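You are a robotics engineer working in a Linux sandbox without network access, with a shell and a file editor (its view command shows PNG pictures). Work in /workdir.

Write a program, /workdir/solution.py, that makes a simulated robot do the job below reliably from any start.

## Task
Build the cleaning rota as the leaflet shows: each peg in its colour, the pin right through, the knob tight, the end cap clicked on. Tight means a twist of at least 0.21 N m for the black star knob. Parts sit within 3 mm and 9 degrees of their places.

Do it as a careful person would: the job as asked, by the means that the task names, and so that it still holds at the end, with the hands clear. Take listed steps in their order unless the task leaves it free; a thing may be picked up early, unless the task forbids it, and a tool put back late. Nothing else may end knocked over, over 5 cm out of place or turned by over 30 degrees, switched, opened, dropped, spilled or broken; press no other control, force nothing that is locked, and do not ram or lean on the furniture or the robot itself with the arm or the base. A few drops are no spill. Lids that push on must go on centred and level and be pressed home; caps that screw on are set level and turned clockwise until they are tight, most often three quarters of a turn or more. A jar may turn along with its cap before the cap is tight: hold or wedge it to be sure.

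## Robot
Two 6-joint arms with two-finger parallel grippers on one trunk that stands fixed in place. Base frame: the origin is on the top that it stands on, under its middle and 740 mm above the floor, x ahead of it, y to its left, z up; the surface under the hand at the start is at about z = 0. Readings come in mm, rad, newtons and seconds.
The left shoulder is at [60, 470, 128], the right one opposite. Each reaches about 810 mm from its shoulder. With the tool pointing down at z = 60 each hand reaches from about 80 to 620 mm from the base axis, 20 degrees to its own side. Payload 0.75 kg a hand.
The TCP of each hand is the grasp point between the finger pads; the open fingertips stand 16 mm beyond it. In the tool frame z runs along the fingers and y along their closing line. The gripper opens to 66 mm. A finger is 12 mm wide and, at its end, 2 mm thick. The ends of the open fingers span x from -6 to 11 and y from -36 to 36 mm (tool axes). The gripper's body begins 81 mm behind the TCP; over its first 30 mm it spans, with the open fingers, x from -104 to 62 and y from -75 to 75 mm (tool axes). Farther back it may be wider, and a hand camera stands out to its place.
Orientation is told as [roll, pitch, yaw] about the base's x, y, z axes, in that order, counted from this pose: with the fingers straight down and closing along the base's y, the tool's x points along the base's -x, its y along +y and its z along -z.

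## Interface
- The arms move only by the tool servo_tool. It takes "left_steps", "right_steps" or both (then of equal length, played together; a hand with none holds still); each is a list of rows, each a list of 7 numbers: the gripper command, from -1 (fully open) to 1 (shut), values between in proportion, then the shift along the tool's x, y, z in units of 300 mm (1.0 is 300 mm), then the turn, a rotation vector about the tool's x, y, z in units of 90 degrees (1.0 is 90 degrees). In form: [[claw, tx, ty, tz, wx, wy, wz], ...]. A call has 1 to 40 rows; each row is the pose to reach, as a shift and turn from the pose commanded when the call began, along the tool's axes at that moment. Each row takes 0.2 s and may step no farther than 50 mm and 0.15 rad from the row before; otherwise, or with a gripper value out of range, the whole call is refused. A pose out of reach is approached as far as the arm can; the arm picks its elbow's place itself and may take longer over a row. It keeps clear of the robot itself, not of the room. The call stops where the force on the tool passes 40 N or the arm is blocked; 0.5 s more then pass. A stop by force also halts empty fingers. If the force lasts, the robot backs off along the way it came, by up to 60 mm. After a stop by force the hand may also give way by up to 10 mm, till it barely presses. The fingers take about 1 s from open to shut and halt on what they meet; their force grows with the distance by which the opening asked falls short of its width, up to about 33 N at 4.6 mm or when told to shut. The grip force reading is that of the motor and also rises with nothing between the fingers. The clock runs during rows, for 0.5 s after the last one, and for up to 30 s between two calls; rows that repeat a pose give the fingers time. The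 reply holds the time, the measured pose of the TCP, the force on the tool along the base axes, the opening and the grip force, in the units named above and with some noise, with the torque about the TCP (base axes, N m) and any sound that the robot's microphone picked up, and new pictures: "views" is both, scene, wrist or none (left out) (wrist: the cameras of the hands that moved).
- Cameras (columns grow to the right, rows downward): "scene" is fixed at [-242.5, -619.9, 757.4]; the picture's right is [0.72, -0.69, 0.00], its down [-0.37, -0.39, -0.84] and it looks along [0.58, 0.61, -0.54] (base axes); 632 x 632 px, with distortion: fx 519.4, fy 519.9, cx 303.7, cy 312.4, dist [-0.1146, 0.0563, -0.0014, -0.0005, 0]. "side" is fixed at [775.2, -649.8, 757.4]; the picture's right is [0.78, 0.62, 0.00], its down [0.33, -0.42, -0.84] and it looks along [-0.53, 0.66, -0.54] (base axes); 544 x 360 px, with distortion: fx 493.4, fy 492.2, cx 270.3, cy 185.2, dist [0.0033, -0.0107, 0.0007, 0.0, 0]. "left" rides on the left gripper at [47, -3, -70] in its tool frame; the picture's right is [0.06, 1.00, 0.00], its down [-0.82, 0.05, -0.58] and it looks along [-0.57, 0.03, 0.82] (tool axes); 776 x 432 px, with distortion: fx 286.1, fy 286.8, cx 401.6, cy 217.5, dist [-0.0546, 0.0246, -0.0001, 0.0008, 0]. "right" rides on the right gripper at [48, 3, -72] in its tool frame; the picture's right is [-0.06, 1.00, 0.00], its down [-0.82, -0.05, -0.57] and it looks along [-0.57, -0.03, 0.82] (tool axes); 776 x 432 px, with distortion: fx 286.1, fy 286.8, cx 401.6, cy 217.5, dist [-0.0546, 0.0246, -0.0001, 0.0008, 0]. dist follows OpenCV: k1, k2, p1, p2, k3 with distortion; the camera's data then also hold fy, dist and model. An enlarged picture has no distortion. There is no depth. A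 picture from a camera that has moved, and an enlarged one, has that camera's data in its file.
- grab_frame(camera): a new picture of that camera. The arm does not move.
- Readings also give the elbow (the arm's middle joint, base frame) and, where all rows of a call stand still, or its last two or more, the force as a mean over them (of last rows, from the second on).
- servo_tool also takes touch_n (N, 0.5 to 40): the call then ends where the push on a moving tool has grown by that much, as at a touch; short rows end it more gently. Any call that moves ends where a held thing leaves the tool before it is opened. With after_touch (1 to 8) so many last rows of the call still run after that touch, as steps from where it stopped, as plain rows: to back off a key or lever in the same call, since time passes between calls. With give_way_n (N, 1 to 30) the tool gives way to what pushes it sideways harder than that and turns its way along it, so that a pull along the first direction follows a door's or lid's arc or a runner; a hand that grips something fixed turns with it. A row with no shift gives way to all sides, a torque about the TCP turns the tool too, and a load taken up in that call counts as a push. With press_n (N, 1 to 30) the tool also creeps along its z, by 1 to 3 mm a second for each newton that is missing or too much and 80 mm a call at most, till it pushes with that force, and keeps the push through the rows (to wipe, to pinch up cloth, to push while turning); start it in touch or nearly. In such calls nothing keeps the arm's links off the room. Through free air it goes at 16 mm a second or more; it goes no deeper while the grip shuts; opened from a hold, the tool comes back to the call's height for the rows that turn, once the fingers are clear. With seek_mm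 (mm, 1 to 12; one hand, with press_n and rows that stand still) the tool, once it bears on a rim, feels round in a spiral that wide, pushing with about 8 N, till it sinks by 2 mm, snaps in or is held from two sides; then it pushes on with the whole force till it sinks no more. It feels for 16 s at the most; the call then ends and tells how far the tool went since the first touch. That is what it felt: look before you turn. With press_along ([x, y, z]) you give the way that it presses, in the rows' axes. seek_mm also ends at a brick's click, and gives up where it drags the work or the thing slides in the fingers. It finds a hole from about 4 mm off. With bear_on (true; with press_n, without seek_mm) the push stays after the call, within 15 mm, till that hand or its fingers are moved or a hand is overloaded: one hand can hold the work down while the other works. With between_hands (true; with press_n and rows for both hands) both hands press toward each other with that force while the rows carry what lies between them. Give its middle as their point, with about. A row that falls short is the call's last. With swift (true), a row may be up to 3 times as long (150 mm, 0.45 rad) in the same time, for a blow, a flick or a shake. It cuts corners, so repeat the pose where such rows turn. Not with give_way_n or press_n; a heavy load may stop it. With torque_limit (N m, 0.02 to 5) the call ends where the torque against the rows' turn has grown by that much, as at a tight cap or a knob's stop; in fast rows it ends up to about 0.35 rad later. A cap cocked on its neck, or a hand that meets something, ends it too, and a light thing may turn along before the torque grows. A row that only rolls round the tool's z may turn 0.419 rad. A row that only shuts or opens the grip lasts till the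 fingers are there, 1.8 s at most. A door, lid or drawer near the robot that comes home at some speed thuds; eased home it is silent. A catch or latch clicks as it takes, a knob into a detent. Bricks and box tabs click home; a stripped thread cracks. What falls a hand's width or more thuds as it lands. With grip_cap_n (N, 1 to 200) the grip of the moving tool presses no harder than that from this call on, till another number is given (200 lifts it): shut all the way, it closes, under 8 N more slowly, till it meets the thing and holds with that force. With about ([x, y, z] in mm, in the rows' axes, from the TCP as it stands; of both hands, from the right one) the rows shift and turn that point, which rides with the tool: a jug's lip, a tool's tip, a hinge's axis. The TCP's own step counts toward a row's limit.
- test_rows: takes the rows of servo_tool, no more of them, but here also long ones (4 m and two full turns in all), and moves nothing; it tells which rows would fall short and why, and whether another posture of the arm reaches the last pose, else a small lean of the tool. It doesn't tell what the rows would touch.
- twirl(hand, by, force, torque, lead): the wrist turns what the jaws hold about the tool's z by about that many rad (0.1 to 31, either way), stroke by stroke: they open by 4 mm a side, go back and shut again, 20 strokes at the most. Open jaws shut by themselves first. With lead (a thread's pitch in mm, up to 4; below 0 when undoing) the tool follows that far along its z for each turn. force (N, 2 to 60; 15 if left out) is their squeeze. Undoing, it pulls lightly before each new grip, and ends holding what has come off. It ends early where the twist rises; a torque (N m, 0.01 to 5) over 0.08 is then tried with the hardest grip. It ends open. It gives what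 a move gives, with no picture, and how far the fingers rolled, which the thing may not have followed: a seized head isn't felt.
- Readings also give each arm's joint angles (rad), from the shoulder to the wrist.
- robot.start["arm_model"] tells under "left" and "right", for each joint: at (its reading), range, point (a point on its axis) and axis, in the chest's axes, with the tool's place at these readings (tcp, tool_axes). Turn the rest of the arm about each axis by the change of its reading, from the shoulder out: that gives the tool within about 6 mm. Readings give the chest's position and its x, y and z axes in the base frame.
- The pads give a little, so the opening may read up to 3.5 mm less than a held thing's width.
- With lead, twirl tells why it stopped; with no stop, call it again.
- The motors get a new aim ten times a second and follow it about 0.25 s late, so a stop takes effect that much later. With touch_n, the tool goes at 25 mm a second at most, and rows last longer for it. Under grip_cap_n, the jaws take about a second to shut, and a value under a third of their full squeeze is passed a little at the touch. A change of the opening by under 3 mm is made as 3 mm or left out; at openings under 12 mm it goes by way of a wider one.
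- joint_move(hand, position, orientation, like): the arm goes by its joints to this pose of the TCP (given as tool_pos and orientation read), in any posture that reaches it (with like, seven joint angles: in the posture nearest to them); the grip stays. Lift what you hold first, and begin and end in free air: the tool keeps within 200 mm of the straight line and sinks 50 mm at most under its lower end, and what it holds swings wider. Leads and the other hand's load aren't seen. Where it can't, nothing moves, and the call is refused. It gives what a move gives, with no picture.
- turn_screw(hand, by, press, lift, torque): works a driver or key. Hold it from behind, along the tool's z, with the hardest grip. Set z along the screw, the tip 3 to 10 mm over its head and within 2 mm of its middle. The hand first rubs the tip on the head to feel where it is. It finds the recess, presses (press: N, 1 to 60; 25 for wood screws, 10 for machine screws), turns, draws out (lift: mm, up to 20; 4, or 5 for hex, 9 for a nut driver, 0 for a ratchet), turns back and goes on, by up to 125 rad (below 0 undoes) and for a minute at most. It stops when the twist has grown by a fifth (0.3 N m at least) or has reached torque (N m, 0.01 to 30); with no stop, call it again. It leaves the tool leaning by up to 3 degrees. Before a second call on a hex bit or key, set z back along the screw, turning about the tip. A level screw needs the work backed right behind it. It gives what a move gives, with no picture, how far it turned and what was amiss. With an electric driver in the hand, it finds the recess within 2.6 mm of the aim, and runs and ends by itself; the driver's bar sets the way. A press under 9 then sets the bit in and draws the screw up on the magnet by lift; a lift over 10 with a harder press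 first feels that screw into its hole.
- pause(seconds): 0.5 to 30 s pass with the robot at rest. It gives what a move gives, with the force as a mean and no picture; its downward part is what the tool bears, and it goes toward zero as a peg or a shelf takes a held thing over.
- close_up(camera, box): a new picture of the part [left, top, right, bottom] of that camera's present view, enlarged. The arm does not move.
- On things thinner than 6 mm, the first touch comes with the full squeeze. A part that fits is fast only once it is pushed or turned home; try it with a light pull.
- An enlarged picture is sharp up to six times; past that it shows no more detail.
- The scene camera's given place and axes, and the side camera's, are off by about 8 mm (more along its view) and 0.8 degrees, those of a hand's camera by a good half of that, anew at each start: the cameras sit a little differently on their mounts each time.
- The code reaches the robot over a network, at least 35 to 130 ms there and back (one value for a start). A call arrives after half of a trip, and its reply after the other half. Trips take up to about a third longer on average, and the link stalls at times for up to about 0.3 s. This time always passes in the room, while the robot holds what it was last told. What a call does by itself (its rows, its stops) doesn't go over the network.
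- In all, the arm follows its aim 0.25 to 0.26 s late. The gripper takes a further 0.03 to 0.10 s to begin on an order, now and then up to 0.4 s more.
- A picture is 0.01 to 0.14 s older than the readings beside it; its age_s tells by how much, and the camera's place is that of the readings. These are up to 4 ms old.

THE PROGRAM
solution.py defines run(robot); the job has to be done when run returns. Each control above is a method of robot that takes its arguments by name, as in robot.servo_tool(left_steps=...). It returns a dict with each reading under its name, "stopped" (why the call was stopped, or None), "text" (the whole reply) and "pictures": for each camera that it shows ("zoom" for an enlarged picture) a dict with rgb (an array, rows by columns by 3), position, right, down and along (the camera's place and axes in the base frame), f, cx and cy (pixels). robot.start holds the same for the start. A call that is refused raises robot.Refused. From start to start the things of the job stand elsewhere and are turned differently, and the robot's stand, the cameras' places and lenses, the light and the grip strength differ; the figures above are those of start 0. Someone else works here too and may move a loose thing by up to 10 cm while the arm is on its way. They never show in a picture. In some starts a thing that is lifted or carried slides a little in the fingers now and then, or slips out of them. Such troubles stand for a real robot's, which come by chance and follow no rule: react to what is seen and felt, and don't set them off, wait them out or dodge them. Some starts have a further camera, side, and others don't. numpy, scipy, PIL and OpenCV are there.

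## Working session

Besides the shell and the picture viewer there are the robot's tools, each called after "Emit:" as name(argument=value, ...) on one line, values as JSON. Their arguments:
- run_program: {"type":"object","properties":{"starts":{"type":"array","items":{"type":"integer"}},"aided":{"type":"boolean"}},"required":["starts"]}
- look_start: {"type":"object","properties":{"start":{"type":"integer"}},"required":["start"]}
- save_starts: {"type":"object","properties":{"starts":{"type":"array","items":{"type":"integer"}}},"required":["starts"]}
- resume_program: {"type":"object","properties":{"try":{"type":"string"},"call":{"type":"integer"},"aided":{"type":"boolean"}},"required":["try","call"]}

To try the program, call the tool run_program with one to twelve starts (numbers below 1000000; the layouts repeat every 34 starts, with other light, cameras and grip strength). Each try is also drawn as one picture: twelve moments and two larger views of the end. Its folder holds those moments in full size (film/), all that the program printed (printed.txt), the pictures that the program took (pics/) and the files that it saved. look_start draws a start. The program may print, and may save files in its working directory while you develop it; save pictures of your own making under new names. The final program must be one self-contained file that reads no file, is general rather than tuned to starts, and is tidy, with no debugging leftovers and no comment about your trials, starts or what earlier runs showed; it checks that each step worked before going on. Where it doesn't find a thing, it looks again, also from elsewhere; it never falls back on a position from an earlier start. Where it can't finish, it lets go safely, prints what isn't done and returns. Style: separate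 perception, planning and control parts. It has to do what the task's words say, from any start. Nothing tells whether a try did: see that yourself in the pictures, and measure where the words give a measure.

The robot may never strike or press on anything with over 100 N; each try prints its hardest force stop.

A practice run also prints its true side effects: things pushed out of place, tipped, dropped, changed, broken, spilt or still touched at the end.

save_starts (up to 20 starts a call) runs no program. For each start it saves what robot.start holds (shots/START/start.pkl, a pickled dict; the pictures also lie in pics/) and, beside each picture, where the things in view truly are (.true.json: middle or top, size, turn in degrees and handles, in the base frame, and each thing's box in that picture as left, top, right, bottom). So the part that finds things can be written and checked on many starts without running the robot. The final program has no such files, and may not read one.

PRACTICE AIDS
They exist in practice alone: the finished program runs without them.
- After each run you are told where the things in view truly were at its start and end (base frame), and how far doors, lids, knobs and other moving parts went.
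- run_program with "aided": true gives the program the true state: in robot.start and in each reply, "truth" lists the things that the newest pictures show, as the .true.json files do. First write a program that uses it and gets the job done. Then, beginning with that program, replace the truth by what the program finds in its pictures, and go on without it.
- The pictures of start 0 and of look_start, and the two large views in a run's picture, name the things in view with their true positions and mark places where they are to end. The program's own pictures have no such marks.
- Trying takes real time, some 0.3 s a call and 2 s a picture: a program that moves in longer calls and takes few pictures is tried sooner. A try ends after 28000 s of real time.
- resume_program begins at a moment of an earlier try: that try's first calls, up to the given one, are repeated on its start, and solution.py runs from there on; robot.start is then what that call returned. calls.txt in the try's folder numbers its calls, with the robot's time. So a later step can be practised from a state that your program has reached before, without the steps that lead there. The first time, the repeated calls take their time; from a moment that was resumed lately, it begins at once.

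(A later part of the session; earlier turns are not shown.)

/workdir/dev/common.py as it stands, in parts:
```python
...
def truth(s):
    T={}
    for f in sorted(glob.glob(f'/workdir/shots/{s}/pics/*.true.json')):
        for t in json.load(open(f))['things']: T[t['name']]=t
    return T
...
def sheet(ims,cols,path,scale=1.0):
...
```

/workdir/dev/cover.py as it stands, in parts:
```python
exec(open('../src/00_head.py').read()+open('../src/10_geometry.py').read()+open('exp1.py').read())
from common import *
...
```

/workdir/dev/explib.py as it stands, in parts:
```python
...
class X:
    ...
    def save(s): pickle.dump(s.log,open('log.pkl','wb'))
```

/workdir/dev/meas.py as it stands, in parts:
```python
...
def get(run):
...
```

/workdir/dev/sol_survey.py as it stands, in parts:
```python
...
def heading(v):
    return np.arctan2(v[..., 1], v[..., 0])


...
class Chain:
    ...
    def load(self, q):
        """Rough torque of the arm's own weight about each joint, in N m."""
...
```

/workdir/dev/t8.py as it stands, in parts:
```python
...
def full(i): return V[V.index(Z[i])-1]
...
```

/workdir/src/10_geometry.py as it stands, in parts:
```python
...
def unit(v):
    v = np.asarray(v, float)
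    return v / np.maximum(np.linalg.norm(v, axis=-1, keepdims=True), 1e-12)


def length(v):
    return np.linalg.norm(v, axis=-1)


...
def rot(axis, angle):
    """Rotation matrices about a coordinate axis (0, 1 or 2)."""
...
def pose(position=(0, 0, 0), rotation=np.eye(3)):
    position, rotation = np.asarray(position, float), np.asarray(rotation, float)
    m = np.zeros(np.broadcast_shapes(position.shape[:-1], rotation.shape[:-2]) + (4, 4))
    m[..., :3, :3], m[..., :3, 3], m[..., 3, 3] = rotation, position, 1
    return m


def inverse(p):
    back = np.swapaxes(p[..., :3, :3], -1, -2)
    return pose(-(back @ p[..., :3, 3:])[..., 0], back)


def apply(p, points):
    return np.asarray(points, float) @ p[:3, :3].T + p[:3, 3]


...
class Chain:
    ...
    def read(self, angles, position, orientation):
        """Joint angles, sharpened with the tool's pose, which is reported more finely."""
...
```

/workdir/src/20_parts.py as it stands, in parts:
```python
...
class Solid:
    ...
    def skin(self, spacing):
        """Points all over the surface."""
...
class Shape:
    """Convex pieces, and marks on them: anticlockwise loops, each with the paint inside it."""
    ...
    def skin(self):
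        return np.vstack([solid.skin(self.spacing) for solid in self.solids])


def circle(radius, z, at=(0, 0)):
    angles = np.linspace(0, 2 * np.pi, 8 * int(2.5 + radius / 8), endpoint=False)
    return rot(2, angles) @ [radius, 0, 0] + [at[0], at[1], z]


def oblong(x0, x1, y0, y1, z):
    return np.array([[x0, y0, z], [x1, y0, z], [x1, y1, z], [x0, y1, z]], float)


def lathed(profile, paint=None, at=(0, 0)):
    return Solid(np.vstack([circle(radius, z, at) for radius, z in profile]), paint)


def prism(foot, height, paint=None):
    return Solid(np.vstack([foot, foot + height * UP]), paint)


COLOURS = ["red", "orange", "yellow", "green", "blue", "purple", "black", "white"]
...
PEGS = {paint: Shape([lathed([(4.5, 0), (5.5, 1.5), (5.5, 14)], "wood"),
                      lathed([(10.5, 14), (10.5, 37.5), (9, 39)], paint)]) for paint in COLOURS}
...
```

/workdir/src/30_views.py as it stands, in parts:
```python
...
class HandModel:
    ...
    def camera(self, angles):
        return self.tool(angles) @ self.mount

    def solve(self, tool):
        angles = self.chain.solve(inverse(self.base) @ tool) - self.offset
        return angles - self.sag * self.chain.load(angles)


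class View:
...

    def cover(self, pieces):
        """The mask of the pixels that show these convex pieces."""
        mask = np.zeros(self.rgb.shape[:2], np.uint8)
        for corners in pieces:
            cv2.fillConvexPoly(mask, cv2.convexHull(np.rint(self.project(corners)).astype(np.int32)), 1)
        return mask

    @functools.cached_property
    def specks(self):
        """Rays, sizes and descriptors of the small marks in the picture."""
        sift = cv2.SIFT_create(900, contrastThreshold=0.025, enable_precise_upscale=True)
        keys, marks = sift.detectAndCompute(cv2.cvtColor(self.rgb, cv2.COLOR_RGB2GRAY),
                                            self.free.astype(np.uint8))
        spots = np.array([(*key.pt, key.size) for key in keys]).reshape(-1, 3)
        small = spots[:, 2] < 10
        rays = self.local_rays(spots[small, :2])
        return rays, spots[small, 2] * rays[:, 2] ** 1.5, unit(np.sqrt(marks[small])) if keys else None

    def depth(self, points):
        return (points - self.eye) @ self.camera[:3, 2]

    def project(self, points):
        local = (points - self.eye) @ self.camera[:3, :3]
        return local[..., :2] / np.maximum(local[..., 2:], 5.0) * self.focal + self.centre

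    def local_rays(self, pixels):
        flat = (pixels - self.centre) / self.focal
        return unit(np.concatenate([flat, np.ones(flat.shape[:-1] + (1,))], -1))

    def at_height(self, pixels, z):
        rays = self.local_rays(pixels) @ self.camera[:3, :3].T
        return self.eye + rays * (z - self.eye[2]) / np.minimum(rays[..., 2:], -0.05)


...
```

View /tmp/a.png

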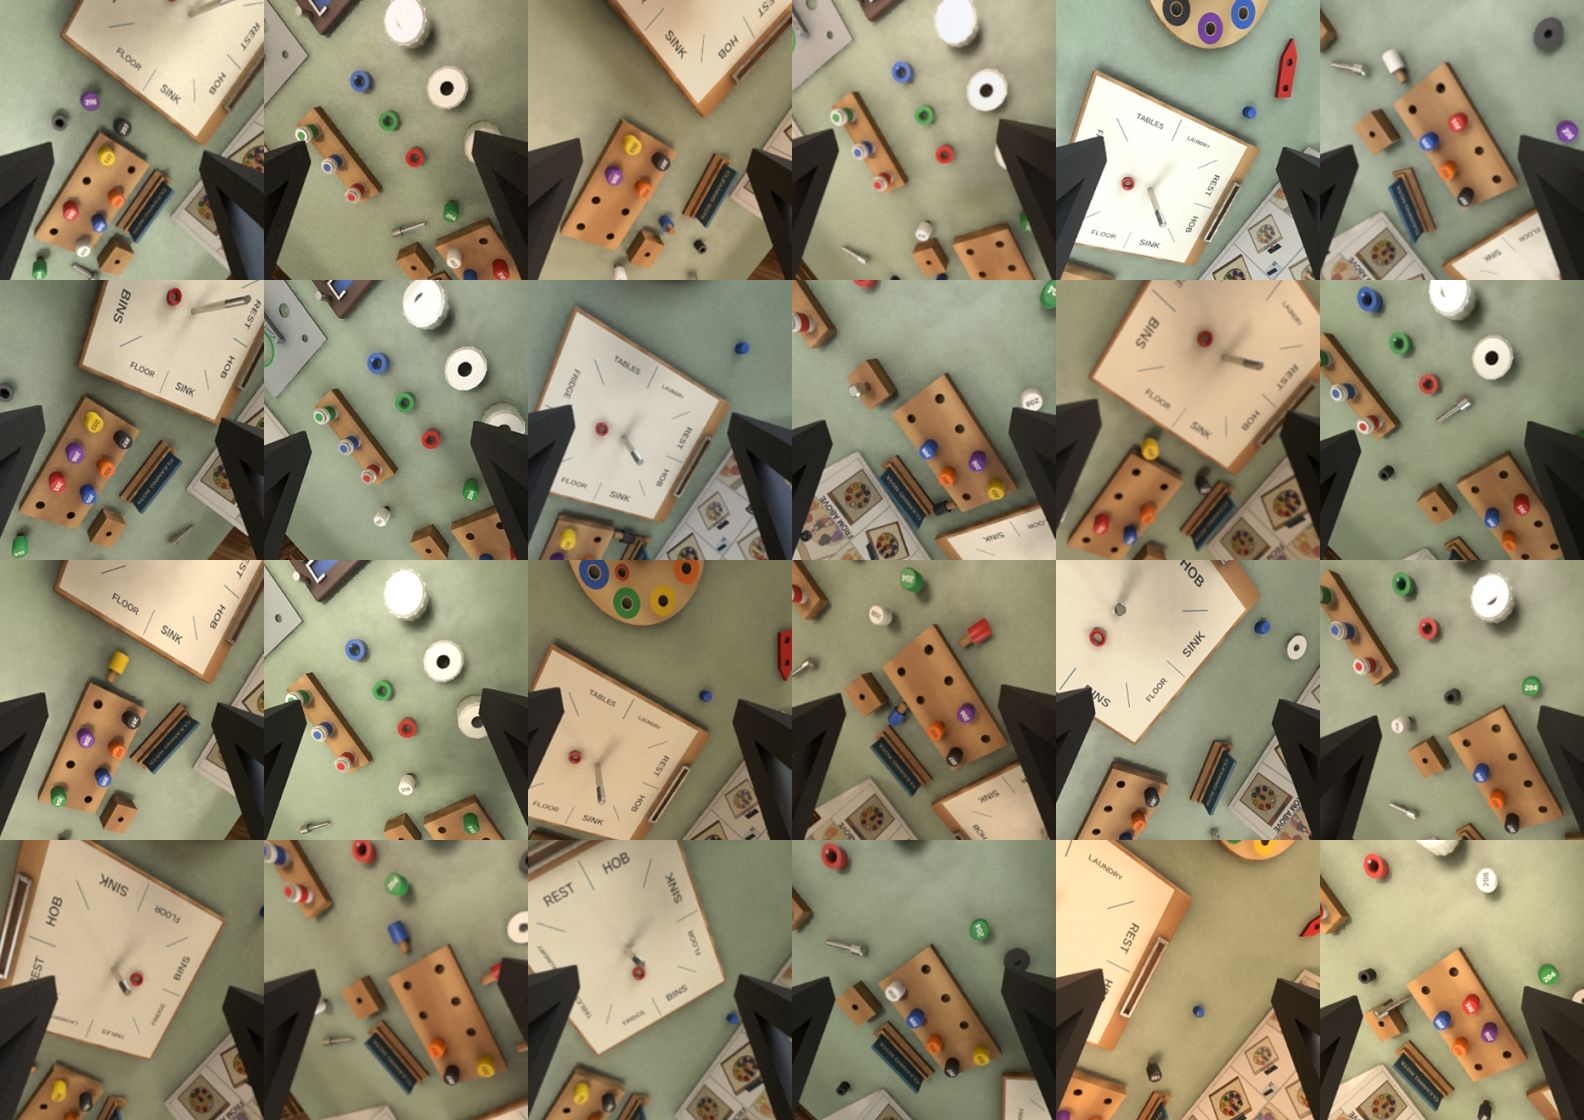

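```bash
cd /workdir && cat > src/35_colour.py <<'EOF'

def table_colour(views):
    """The commonest colour where these views meet the table."""
    pixels, colours = np.mgrid[4:views[0].size[0]:8, 4:views[0].size[1]:8].reshape(2, -1).T, []
    for view in views:
        x, y, _ = view.at_height(pixels, 0).T
        on_table = (x > 0) & (x < 480) & (y > -380) & (y < 750) & read_at(view.free, pixels)
        colours.append(read_at(cv2.blur(view.rgb, (5, 5)), pixels[on_table]))
    colours = np.vstack(colours).astype(float)
    colours = colours[(colours.min(1) > 50) & (colours.max(1) < 245)]
    tints = np.log(colours[:, ::2] / colours[:, 1:2])
    greenish = tints.sum(1) < np.percentile(tints.sum(1), 50)
    for reach in (0.1, 0.06, 0.04):
        greenish = length(tints - np.median(tints[greenish], 0)) < reach
    return np.median(colours[greenish], 0)


def read_at(image, pixels):
    """The image's values at the nearest pixels."""
    column, row = np.moveaxis(np.rint(pixels).astype(int), -1, 0)
    return image[row.clip(0, image.shape[0] - 1), column.clip(0, image.shape[1] - 1)]

EOF
cat > src/40_fit.py <<'EOF'

# ======================================================================================
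# Perception: fitting a shape's edges to views
# ======================================================================================

class Outline:
    """Points along those edges of a shape that a view can show, with their outward normals."""

    def __init__(self, shape, place, view, screens=()):
        loops = [(apply(place, loop), paint) for loop, paint in shape.marks]
        for solid in shape.solids:
            if solid.paint:
                corners = apply(place, solid.corners)
                rim = cv2.convexHull(view.project(corners).astype(np.float32), None, True, False)
                loops.append((corners[rim[:, 0]], solid.paint))
        spacing = 3 * length(apply(place, shape.middle) - view.eye) / view.focal[0]
        found = []
        for loop, paint in loops:
            sides = np.diff(loop, axis=0, append=loop[:1])
            run = np.r_[0, np.cumsum(length(sides))]
            count = int(min(max(run[-1] / spacing, 8), 120))
            share, side = np.modf(np.interp((np.arange(count) + 0.5) / count * run[-1], run, range(len(run))))
            side = side.astype(int)
            found.append((loop[side] + share[:, None] * sides[side], sides[side], [PAINTS.index(paint)] * count))
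        points, tangents, paints = map(np.concatenate, zip(*found))
        seen = read_at(view.free, view.project(points)) & (view.depth(points) > 30)
        seen[seen] = ~shape.hides(place, view.eye, points[seen], -0.2)
        for thing in screens:
            seen[seen] = ~thing.shape.hides(thing.place, view.eye, points[seen], 1.0)
        self.view, self.points, self.paints, self.share = view, points[seen], paints[seen], seen.mean()
        along = unit(view.project(self.points + 0.1 * unit(tangents[seen])) - view.project(self.points))
        self.normals = along[:, ::-1] * [-1, 1]

    def support(self, points):
        """From 0 to 1: how well the picture shows the right edge at each of the moved points."""
        pixels, (nx, ny) = self.view.project(points), self.normals.T
        edge = (read_at(self.view.edges, pixels) * np.c_[nx * nx - ny * ny, 2 * nx * ny]).sum(-1).clip(0) / 127
        return (0.25 + 0.75 * edge) * (0.25 + 0.75 * self.painted(pixels))

    def painted(self, pixels):
        inside, outside = (LIKENESS[self.paints, read_at(self.view.labels, pixels + step * self.normals)]
                           for step in (-2.0, 2.5))
        return (inside - outside).clip(0) + PLAIN[self.paints]

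    def offsets(self, reach):
        """How far out along its normal each edge shows in the picture, and how surely."""
        steps = np.arange(-reach - 0.5, reach + 0.6, 0.5)
        pixels = self.view.project(self.points) + steps[:, None, None] * self.normals
        across = self.normals[:, ::-1] * [-1, 1]
        profile = np.mean([cv2.remap(self.view.rgb, (pixels + k * across).astype(np.float32), None,
                                     cv2.INTER_CUBIC) for k in (-1, 0, 1)], 0)
        slope = 2 * ndimage.gaussian_filter1d(profile, 1.3, 0, 1, mode="nearest") / (profile.mean((0, 2))[:, None] + 30)
        strength = length(slope) * (slope.sum(-1) * SHADE[self.paints] >= 0)
        low, peak, high = strength[:-2], strength[1:-1], strength[2:]
        merit = ((peak > low) & (peak >= high)) * peak ** 2 / (peak ** 2 + 0.06 ** 2) \
            * (0.3 + 0.7 * self.painted(pixels[1:-1]))
        best = (merit * np.exp(-(steps[1:-1, None] / reach) ** 2)).argmax(0), np.arange(len(self.points))
        fine = 0.25 * (high - low)[best] / np.maximum((2 * peak - low - high)[best], 1e-6)
        return steps[1:-1][best[0]] + fine.clip(-0.5, 0.5), merit[best]


class Fit:
    """Moves a shape from a guessed place to where it best matches some views. The spread tells
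    how far it may shift along, and turn about, the given axes through its middle."""

    def __init__(self, shape, place, views, spread, axes=np.eye(3), screens=()):
        self.shape, self.guess, self.screens = shape, place, screens
        self.spread = np.r_[spread[:3], np.radians(spread[3:])]
        self.frame, self.twist = pose(apply(place, shape.middle), axes), np.zeros(6)
        self.views = [view for view in views if view.may_show(self.frame[:3, 3], shape.radius)]

    def placed(self, twist):
        twist = twist * self.spread
        move = pose(twist[..., :3], Rotation.from_rotvec(twist[..., 3:]).as_matrix())
        return self.frame @ move @ inverse(self.frame) @ self.guess

    @property
    def place(self):
        return self.placed(self.twist)

    def outlines(self):
        outlines = [Outline(self.shape, self.place, view, self.screens) for view in self.views]
        return [outline for outline in outlines if len(outline.points) > 5]

    def search(self, tries=400):
        chance = np.random.default_rng(0)
        for width in (1.0, 0.4, 0.15):
            twists = self.twist + width * np.vstack([np.zeros(6), chance.normal(size=(tries, 6))])
            moves, total = self.placed(twists) @ inverse(self.place), np.zeros(len(twists))
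            for outline in self.outlines():
                total += outline.support(outline.points @ moves[:, :3, :3].transpose(0, 2, 1)
                                         + moves[:, None, :3, 3]).sum(1)
            self.twist = twists[total.argmax()] * (self.spread > 0)
        return self

    def refine(self):
        for reach in (3.5, 2.5, 2.0):
            moves = self.placed(self.twist + 1e-3 * np.eye(6)) @ inverse(self.place)
            slopes, offsets, merits = [np.zeros((0, 7))], [[]], [[]]
            for outline in self.outlines():
                pixels = outline.view.project(outline.points)
                shifts = [outline.view.project(apply(move, outline.points)) - pixels for move in moves]
                # The last unknown is by how much blur and glare swell all the edges.
                slopes.append(np.c_[1e3 * (shifts * outline.normals).sum(-1).T, np.full(len(pixels), 0.2)])
                offset, merit = outline.offsets(reach)
                offsets.append(offset)
                merits.append(merit)
            slopes, offsets, merits = map(np.concatenate, (slopes, offsets, merits))
            change = np.zeros(7)
            for scale in (reach / 2, reach / 3, 0.6, 0.6):
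                weighted = slopes.T * 3 * merits / (1 + ((offsets - slopes @ change) / scale) ** 2) ** 1.5
                change = np.linalg.solve(weighted @ slopes + np.eye(7), weighted @ offsets - np.r_[self.twist, 0])
            self.twist = self.twist + change[:6]
        outlines = self.outlines()
        self.seen = sum(outline.share for outline in outlines)
        self.score = sum(o.share * o.support(o.points).mean() for o in outlines) / (self.seen + 0.02)
        return self

EOF
python3 - <<'EOF'
s=open('src/20_parts.py').read()
s=s.replace('''        return np.vstack([solid.skin(self.spacing) for solid in self.solids])
''','''        return np.vstack([solid.skin(self.spacing) for solid in self.solids])

    def hides(self, place, eye, points, margin):
        """Whether the shape, at this place, lies between the eye and each point."""
        middle = apply(place, self.middle) - eye
        hidden = middle @ middle - (unit(points - eye) @ middle) ** 2 < (self.radius + 2) ** 2
        if hidden.any():
            eye, points = ((spot - place[:3, 3]) @ place[:3, :3] for spot in (eye, points[hidden]))
            hidden[hidden] = np.any([solid.hides(eye, points, margin) for solid in self.solids], 0)
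        return hidden
''')
open('src/20_parts.py','w').write(s)
s=open('src/30_views.py').read()
s=s.replace('''    def depth(self, points):''','''    @functools.cached_property
    def edges(self):
        """For each pixel, its edge's doubled direction, scaled up to 127 by how plain the edge is."""
        tones = np.log(cv2.GaussianBlur(self.rgb.astype(np.float32), (0, 0), 0.7) + 30)
        tones += tones - tones.mean(2, keepdims=True)
        dx, dy = (cv2.Sobel(tones, -1, *order, scale=1 / 8) for order in ((1, 0), (0, 1)))
        doubled = np.dstack([(dx * dx - dy * dy).sum(2), (2 * dx * dy).sum(2)])
        size = length(doubled)
        return (127 * doubled / (cv2.dilate(size, None) * 0.3 + size * 0.7 + 0.05 ** 2)[..., None]).astype(np.int8)

    @functools.cached_property
    def labels(self):
        return name_colours(self.rgb, self.hand.table)

    def may_show(self, middle, radius):
        around = middle + radius * np.vstack([np.zeros(3), np.eye(3), -np.eye(3)]) * 0.7
        return (read_at(self.free, self.project(around)) & (self.depth(around) > 30)).any()

    def depth(self, points):''')
open('src/30_views.py','w').write(s)
s=open('src/10_geometry.py').read()
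s=s.replace('''    return v / np.maximum(np.linalg.norm(v, axis=-1, keepdims=True), 1e-12)''','''    return v / np.maximum(length(v)[..., None], 1e-12)''').replace('''    return np.linalg.norm(v, axis=-1)''','''    return np.sqrt(np.einsum("...i,...i", v, v))''')
open('src/10_geometry.py','w').write(s)
EOF
cat >> dev/meas.py <<'EOF'
def shape_of(n):
    k=n.split()[-1];return PEGS[n.split()[0]] if k=='peg' else globals()[k.upper()]
def true_places(t):
    sh=shape_of(t['name']);c=np.array(t['centre']);y=np.radians(t['yaw']);a=np.radians(t['tilt'])
    Rs=[rot(2,y)@rot(0,a)] if t['tilt'] in(0,180) else [rot(2,y+k*np.pi/6)@rot(0,a) for k in range(12)]
    out=[pose(c-R@sh.middle,R) for R in Rs]
    if t['tilt']==0: out[0][2,3]=t['foot_top_z'][0]
    return out
def draw(fit,v,size=150,k=None):
    c=v.project(apply(fit.place,fit.shape.middle));r=max(14,1.3*fit.shape.radius*v.focal[0]/v.depth(apply(fit.place,fit.shape.middle)));k=size/2/r
    im=cv2.warpAffine(v.rgb,np.array([[k,0,size/2-k*c[0]],[0,k,size/2-k*c[1]]]),(size,size),flags=cv2.INTER_CUBIC)
    for p in v.project(Outline(fit.shape,fit.place,v,getattr(fit,'screens',())).points): cv2.circle(im,tuple(np.rint((p-c)*k+size/2).astype(int)),0 if size<250 else 1,(255,0,255),-1)
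    return im
EOF
cd dev; cat > t14.py <<'EOF'
import lib
from meas import *
lib.PAINTS=[None,'ink','cream','wood','steel','teal']+COLOURS;lib.LIKENESS=np.zeros((20,20));lib.PLAIN=np.ones(20);lib.SHADE=np.zeros(20);lib.SHADE[1]=1;lib.SHADE[2]=-1
lib.name_colours=lambda rgb,t:np.zeros(rgb.shape[:2],np.uint8)
class Th: pass
S={};ims=[];PL={}
for s in (0,1,2,3,4,5,8,16,17,19,26,27):
    L,H,V=get(f'005_start{s}');V=[v for v in V if v.tag=='survey'];t0=time.time()
    for n,h in H.items(): h.table=table_colour([v for v in V if v.side==n])
    T={}
    for n,t in truth(s).items(): T[n]=Th();T[n].shape=shape_of(n);T[n].place=true_places(t)[0]
    out=[]
    for n,t in truth(s).items():
        sc=[o for k,o in T.items() if k!=n];c=np.array(t['centre'])
        W=sorted([v for v in V if v.may_show(c,1)],key=lambda v:length(v.eye-c))[:6]
        f=max((Fit(T[n].shape,p,W,[4,4,0.5,0,0,10 if 0<t['tilt']<180 else 1],screens=sc).search(150).refine() for p in true_places(t)),key=lambda f:f.score);T[n].place=f.place
        out.append('%.2f'%f.score)
        if s in(1,16): ims.append(draw(f,W[0],190))
        for so in f.shape.solids:
            p=so.paint or ('white' if 'spacer' in n else None)
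            if p and 'board' not in n:
                for v in W:
                    m=cv2.erode(v.cover([apply(f.place,so.corners)]),None,iterations=2)&v.free
                    for o in sc:
                        if v.depth(apply(o.place,o.shape.middle))<v.depth(c)+10 and o.shape.radius<70: m&=1-v.cover([apply(o.place,o.shape.corners)])
                    if 'disc' in n: m&=1-cv2.dilate(v.cover([apply(f.place,l) for l,_ in f.shape.marks]),None,iterations=2)
                    if 'plate' in n: m&=v.cover([apply(f.place,so.corners*[1,1,.5]+[0,0,22])])
                    px=cv2.GaussianBlur(v.rgb,(0,0),.7)[m>0]/v.hand.table
                    if len(px): S.setdefault(p+('stem' if p=='wood' and 'peg' in n else ''),[]).append(px[np.random.randint(len(px),size=min(len(px),60))])
    PL[s]={n:o.place for n,o in T.items()}
    for v in V:
        for nm,P in (('cream',apply(T['rota board'].place,circle(60,18))),('table',np.random.rand(20,3)*[100,250,0]+[-20,90,0])):
            u=v.project(P);ok=read_at(v.free,u)&(v.depth(P)>50);S.setdefault(nm,[]).append(read_at(cv2.GaussianBlur(v.rgb,(0,0),.7),u[ok])/v.hand.table)
    print(s,'%.0fs'%(time.time()-t0),*[h.table for h in H.values()],*out)
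pickle.dump(({k:np.vstack(v) for k,v in S.items()},PL),open('colours.pkl','wb'));sheet(ims,8,'/tmp/a.png')
EOF
python3 t14.py
```

```text
0 2s [147. 155. 127.] [135. 135. 105.] 0.67 0.90 0.76 0.77 0.78 0.79 0.83 0.82 0.83 0.70 0.78 0.81 0.58 0.79 0.76 0.79
1 2s [166. 158. 123.] [162. 161. 131.] 0.65 0.90 0.84 0.86 0.75 0.84 0.84 0.81 0.81 0.78 0.75 0.87 0.58 0.86 0.69 0.82
2 3s [167. 184. 163.] [145. 155. 134.] 0.68 0.88 0.76 0.80 0.83 0.90 0.81 0.85 0.85 0.78 0.69 0.88 0.56 0.84 0.75 0.80
3 2s [148. 155. 129.] [133. 142. 116.] 0.67 0.89 0.81 0.79 0.81 0.84 0.85 0.82 0.84 0.78 0.73 0.88 0.60 0.86 0.74 0.81
4 2s [125. 137. 119.] [126. 133. 111.] 0.73 0.89 0.81 0.87 0.84 0.88 0.84 0.84 0.88 0.66 0.78 0.87 0.47 0.83 0.73 0.80
5 3s [145. 141. 107.] [130. 138. 110.] 0.67 0.88 0.71 0.82 0.82 0.84 0.80 0.85 0.76 0.73 0.75 0.81 0.58 0.84 0.73 0.80
8 3s [150. 152. 122.] [144. 149. 117.] 0.65 0.79 0.73 0.83 0.78 0.77 0.83 0.80 0.78 0.75 0.71 0.82 0.61 0.72 0.69 0.68
16 3s [131. 128.  95.] [126. 124.  93.] 0.71 0.85 0.80 0.76 0.82 0.90 0.84 0.77 0.84 0.76 0.75 0.89 0.55 0.86 0.74 0.83
17 3s [134. 139. 114.] [141. 142. 113.] 0.68 0.92 0.82 0.87 0.85 0.76 0.86 0.85 0.84 0.79 0.71 0.87 0.57 0.84 0.72 0.78
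19 4s [133. 132. 101.] [133. 131. 102.] 0.65 0.87 0.83 0.77 0.81 0.86 0.84 0.78 0.79 0.77 0.73 0.85 0.57 0.82 0.79 0.81
26 2s [137. 142. 112.] [126. 133. 105.] 0.67 0.89 0.76 0.85 0.80 0.86 0.79 0.82 0.85 0.76 0.80 0.79 0.56 0.73 0.73 0.81
27 2s [172. 153. 109.] [164. 160. 120.] 0.66 0.91 0.83 0.80 0.78 0.87 0.85 0.83 0.86 0.80 0.78 0.87 0.64 0.86 0.77 0.80
```

View /tmp/a.png

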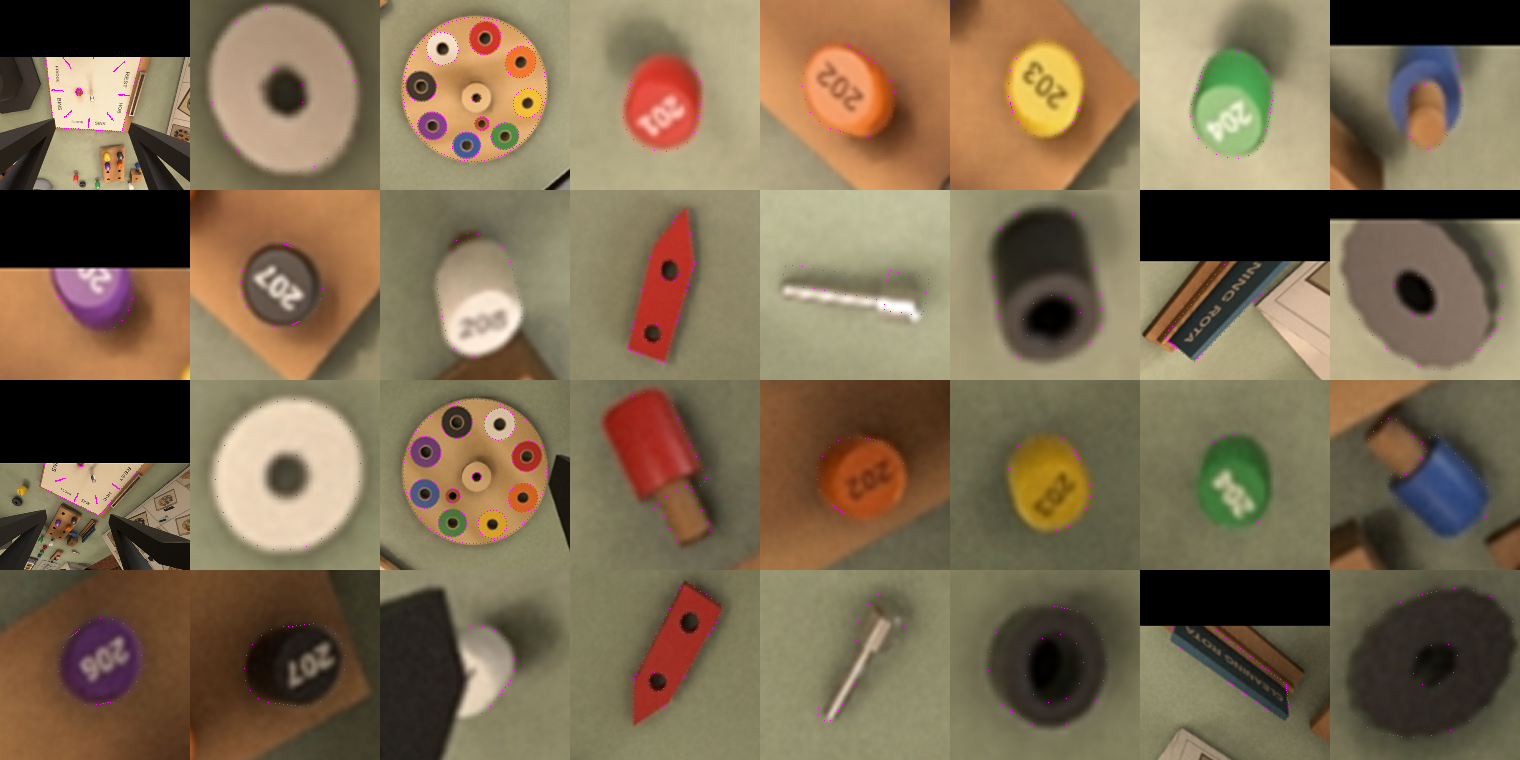

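```bash
cd /workdir
cd dev; cat > t15.py <<'EOF'
from meas import *
S,PL=pickle.load(open('colours.pkl','rb'))
print({k:len(v) for k,v in S.items()},np.median(S['white']/S['white'][:,1:2],0))
W=np.full((700,1500,3),255,np.uint8)
col=dict(red=(255,0,0),orange=(255,140,0),yellow=(220,220,0),green=(0,180,0),blue=(0,0,255),purple=(160,0,200),black=(0,0,0),white=(255,170,220),wood=(140,90,40),woodstem=(90,50,20),teal=(0,170,190),steel=(150,150,150),cream=(200,190,120),table=(120,220,120))
for k,c in col.items():
    p=S[k]*[0.90,1,0.86];p=p[np.random.randint(len(p),size=1500)];m=p.mean(1);a=(p[:,0]-p[:,1])/(m+.15);b=((p[:,0]+p[:,1])/2-p[:,2])/(m+.15)
    for x,y,l in zip(a,b,m):
        cv2.circle(W,(int(250+x*250),int(330-y*250)),1,c,-1)
        if k in('black','white','table','cream'):
            if abs(x)<.35: cv2.circle(W,(int(950+x*600),int(200-y*600)),1,c,-1);cv2.circle(W,(int(1300+x*600),int(690-l*300)),1,c,-1)
for t in np.arange(-1,1.6,.25): cv2.putText(W,'%.2f'%t,(int(250+t*250),690),0,.35,(0,0,0));cv2.putText(W,'%.2f'%t,(0,int(330-t*250)),0,.35,(0,0,0))
for t in np.arange(-.2,.3,.1): cv2.putText(W,'|%.1f'%t,(int(950+t*600),400),0,.35,(0,0,0));cv2.putText(W,'_%.1f'%t,(760,int(200-t*600)),0,.35,(0,0,0));cv2.putText(W,'|%.1f'%t,(int(1300+t*600),698),0,.35,(0,0,0))
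for t in np.arange(0,2.3,.25): cv2.putText(W,'_%.2f'%t,(1450,int(690-t*300)),0,.35,(0,0,0))
Image.fromarray(W).save('/tmp/a.png')
EOF
python3 t15.py
```

```text
{'white': 8589, 'wood': 3300, 'woodstem': 28161, 'red': 8033, 'orange': 4320, 'yellow': 4320, 'green': 4320, 'blue': 4320, 'purple': 4320, 'black': 12877, 'steel': 7335, 'teal': 4320, 'cream': 8635, 'table': 1519} [1.09 1.   1.13]
```

View /tmp/a.png

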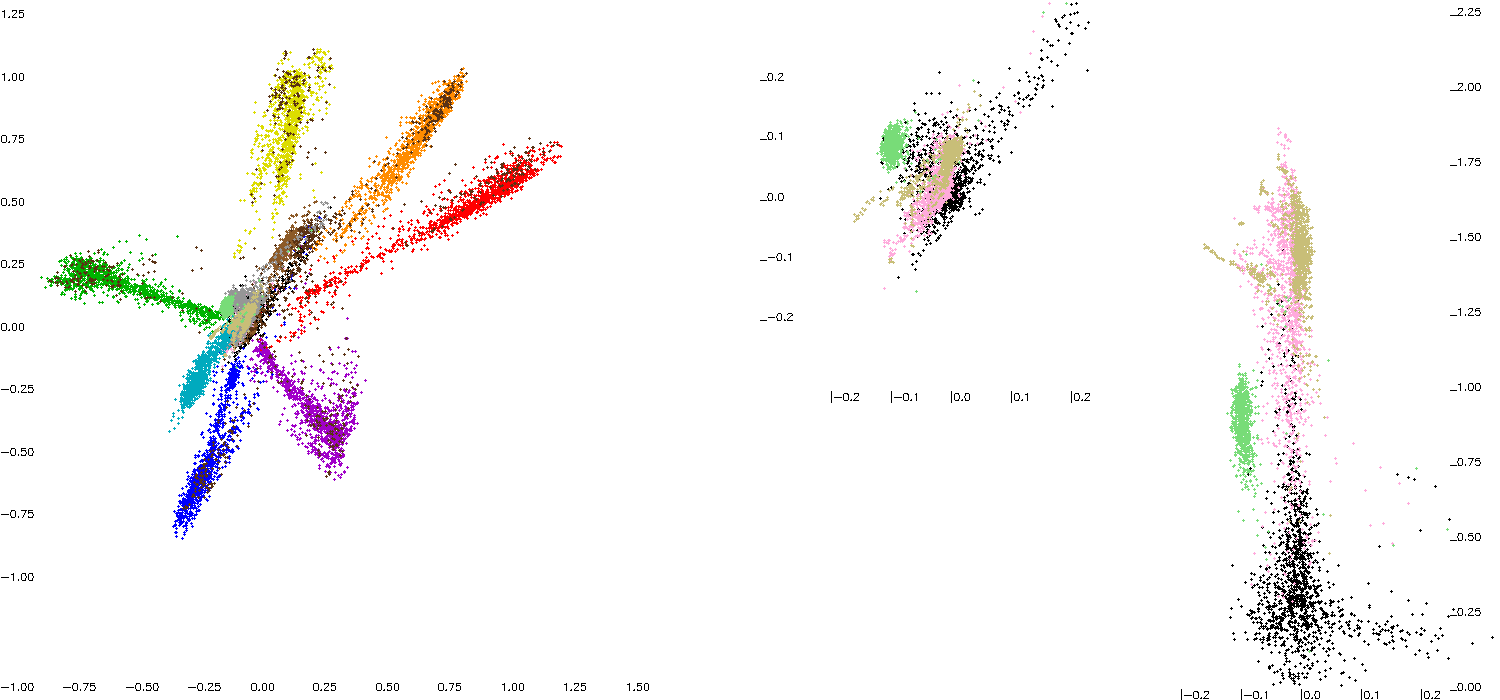

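```bash
cd /workdir && python3 - <<'EOF'
s=open('src/35_colour.py').read()
s='''
# ======================================================================================
# Perception: colours
# ======================================================================================

PAINTS = COLOURS + ["grey", "table", "wood", "teal", "cream", "steel", "ink", None]
# How much a pixel that is named by one paint speaks for another; plain paints show as mere edges.
ALIKE = {"white": {"grey": 0.8}, "black": {"grey": 0.6}, "cream": {"white": 1, "grey": 0.8},
         "steel": {"white": 1, "grey": 1, "black": 0.7}, "orange": {"wood": 0.3}, "wood": {"orange": 0.6},
         "teal": {"blue": 0.5, "black": 0.4}}
LIKENESS = np.array([[ALIKE.get(a, {}).get(b, a == b) for b in PAINTS] for a in PAINTS], np.float32)
PLAIN = np.array([paint in ("ink", None) for paint in PAINTS])
SHADE = np.array([{"ink": 1, "cream": -1}.get(paint, 0) for paint in PAINTS])


def name_colours(rgb, table):
    """The paint of each pixel, judged against the colour that the table has for this camera."""
    balance = (np.array([0.915, 1.0, 0.885]) / table).astype(np.float32)
    red, green, blue = cv2.split(cv2.GaussianBlur(rgb * balance, (0, 0), 0.8))
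    light = (red + green + blue) / 3
    warm, sunny = (red - green) / (light + 0.15), ((red + green) / 2 - blue) / (light + 0.15)
    depth, hue = cv2.cartToPolar(warm, sunny, angleInDegrees=True)
    faded = light / (light + 0.15)
    rules = [("white", rgb.min(2) > 235),
             ("table", (np.hypot(warm + 0.1 * faded, 0.7 * (sunny - 0.09 * faded)) < 0.055 * faded) & (light > 0.22)),
             ("black", (depth < 0.18) & (light < 0.55)),
             ("grey", (depth < 0.18) & (light < 0.95)),
             ("white", depth < 0.18),
             ("red", ((hue < 40) | (hue > 345)) & (depth > 0.3)),
             ("orange", (hue < 64) & (depth > 0.72)),
             ("yellow", (hue > 70) & (hue < 115) & (depth > 0.48)),
             ("wood", (hue < 115) | (hue > 345)),
             ("green", hue < 190), ("teal", hue < 233), ("blue", hue < 272)]
    return np.select([rule for _, rule in rules], [PAINTS.index(paint) for paint, _ in rules],
                     PAINTS.index("purple")).astype(np.uint8)

'''+s
open('src/35_colour.py','w').write(s)
EOF
cd dev; cat >> meas.py <<'EOF'
PAL=np.array([(255,0,0),(255,140,0),(255,255,0),(0,200,0),(0,0,255),(160,0,200),(0,0,0),(255,255,255),(150,150,150),(90,120,90),(140,90,40),(0,170,190)],np.uint8)
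def getc(run):
    L,H,V=get(run)
    for n,h in H.items(): h.table=table_colour([v for v in V if v.side==n and v.tag=='survey'])
    for v in V:
        if v.zoom: v.labels=name_colours(v.rgb,v.hand.table*.77)
    return L,H,V
EOF
cat > t16.py <<'EOF'
from meas import *
L,H,V=getc('006_start0');V=[v for v in V if v.side=='left' and v.tag not in('fingers','own')];tr=truth(0);ims=[]
def tune(name,make,x,place,views,spread=[3,3,.4,0,0,3],step=1.5):
    x=np.array(x,float);c=apply(place,make(*x).middle);W=sorted([v for v in views if v.may_show(c,1)],key=lambda v:length(v.eye-c)/v.focal[0]**.3)[:14]
    f=Fit(make(*x),place,W,spread).search().refine()
    def cost(x):
        g=Fit(make(*x),f.place,W,spread).refine();return -np.mean(np.concatenate([m*np.exp(-(o/1.2/(ol.view.focal[0]/286)**.5)**2) for ol in g.outlines() for o,m in [ol.offsets(4)]])),g
    best,f=cost(x)
    for st in (step,step,step/2,step/4,step/8):
        for i in range(len(x)):
            for sg in (1,-1):
                y=x.copy();y[i]+=sg*st;c,g=cost(y)
                if c<best: best,x,f=c,y,g;break
    print(name,x,'%.2f'%best,f.place[:3,3],np.degrees(heading(f.place[:3,0])).round(1));ims.extend(draw(f,v,300) for v in (W[0],W[1],W[3])[:2]);return f.place
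B=Fit(BOARD,pose([318,367,0],rot(2,-1.553)),[v for v in V if v.tag=='cal'],[3,3,1,0,0,2]).search().refine().place;print(B[:3,3])
B=tune('board',lambda a,b,c,d,e,r:Shape([lathed([(r,18),(r,e)],'red',(0,-d))],[(oblong(-a,a,-b,c,18),'cream')]+BOARD.marks[1:]),[112,112,112,32.5,25,8.5],B,V,step=.6)
tune('slot',lambda a,b,y,h,c,d:Shape([prism(oblong(-a,a,y-b,y+b,18),h)],[(oblong(-a,a,y-b,y+b,18+h),None),(oblong(-c,c,y-d,y+d,18+h),None)]),[54.5,7,123.5,12,50.7,3.7],B,V,[.01]*6,1)
tune('cap',lambda r,h,r2,h2:Shape([lathed([(r,0),(r,h2),(r2,h)],'blue')]),[8,17,6.5,15],pose(V[12].at_height(np.array([361.,74]),8)*[1,1,0]),V,[3,3,.01,0,0,0])
tune('rack',lambda a,b,r:Shape([prism(oblong(-a,a,-b,b,0),20)],[(oblong(-a,a,-b,b,20),'wood')]+[(circle(r,20,(x,y)),'ink') for x in(-69,-23,23,69) for y in(-24,24)]),[90,44,6],pose([345,95,0],rot(2,-1.571)),V)
tune('block',lambda a,h:Shape([prism(oblong(-a,a,-a,a,0),h,'wood')],[(oblong(-a,a,-a,a,h),None),(circle(4.6,h),'ink')]),[20,38],pose([440,33,0],rot(2,-1.571)),V,[4,4,.01,0,0,5],2)
tune('stand',lambda a,b,c,h:Shape([prism(oblong(-a,a,-b,b,0),8,'wood'),prism(oblong(-a,a,-c,c,8),h-8),prism(oblong(-50,50,-3,3,h),53-h,'teal')],[(oblong(-a,a,-c,c,h),None),(oblong(-a,a,-b,b,8),None)]),[55,17,8,20],pose([430,124,0],rot(2,-1.571)),V)
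tune('disc',lambda R,r,h,l,k,o:Shape([lathed([(o,0),(o,h)],'wood'),lathed([(15,h),(15,28)])],[(circle(r,h,at*R/58),p) for at,p in zip(RINGS,COLOURS)]+[(circle(k,h,(0,-l)),'red'),(circle(4.8,28),'ink')]),[58,16,12,32.5,7.8,76.5],true_places(tr['rota disc'])[0],V,step=.6)
tune('pointer',lambda w,a,b,c,l,r:Shape([prism(np.array([[w,a,0],[-w,a,0],[-w,-b,0],[0,-c,0],[w,-b,0]]),8,'red')],[(circle(r,8),None),(circle(r,8,(0,-l)),None)]),[11,13,40,62,32.5,5],true_places(tr['red pointer'])[0],V,step=.5)
tune('peg',lambda r,h,c,s:Shape([lathed([(s-1,0),(s,1.5),(s,h)],'wood'),lathed([(r,h),(r,c),(9,39)],'green')]),[10.5,14,37.5,5.5],true_places(tr['green room peg'])[0],V,step=.5)
ims+=[PAL[V[i].labels][:300,250:550] for i in (3,4)]
sheet(ims,5,'/tmp/a.png')
EOF
python3 t16.py
```

```text
[315.89 369.08  -0.09]
board [110.28 110.28 110.28  33.1   24.77   8.5 ] -0.79 [315.94 369.12  -0.12] -89.0
slot [ 55.12   7.25 123.     9.38  51.08   3.95] -0.79 [316.06 369.22  -0.3 ] -89.0
cap [ 8.   15.31  5.56 11.44] -0.85 [405.79 590.74  -0.08] 0.0
rack [90.   44.94  6.  ] -0.46 [344.3   97.16   1.63] -89.7
block [19.75 37.75] -0.22 [439.5   27.83   0.01] -89.7
stand [57.81 17.75  7.44 17.56] -0.65 [429.76 126.76  -0.71] -89.2
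disc [58.   15.93 12.15 32.95  7.95 77.85] -0.82 [232.11 623.9   -0.28] -60.3
pointer [10.88 12.81 39.88 61.69 33.06  4.88] -0.86 [448.36 666.    -0.45] -117.5
peg [10.5  15.44 37.06  5.62] -0.78 [333.36 -37.8   -0.16] 117.5
```

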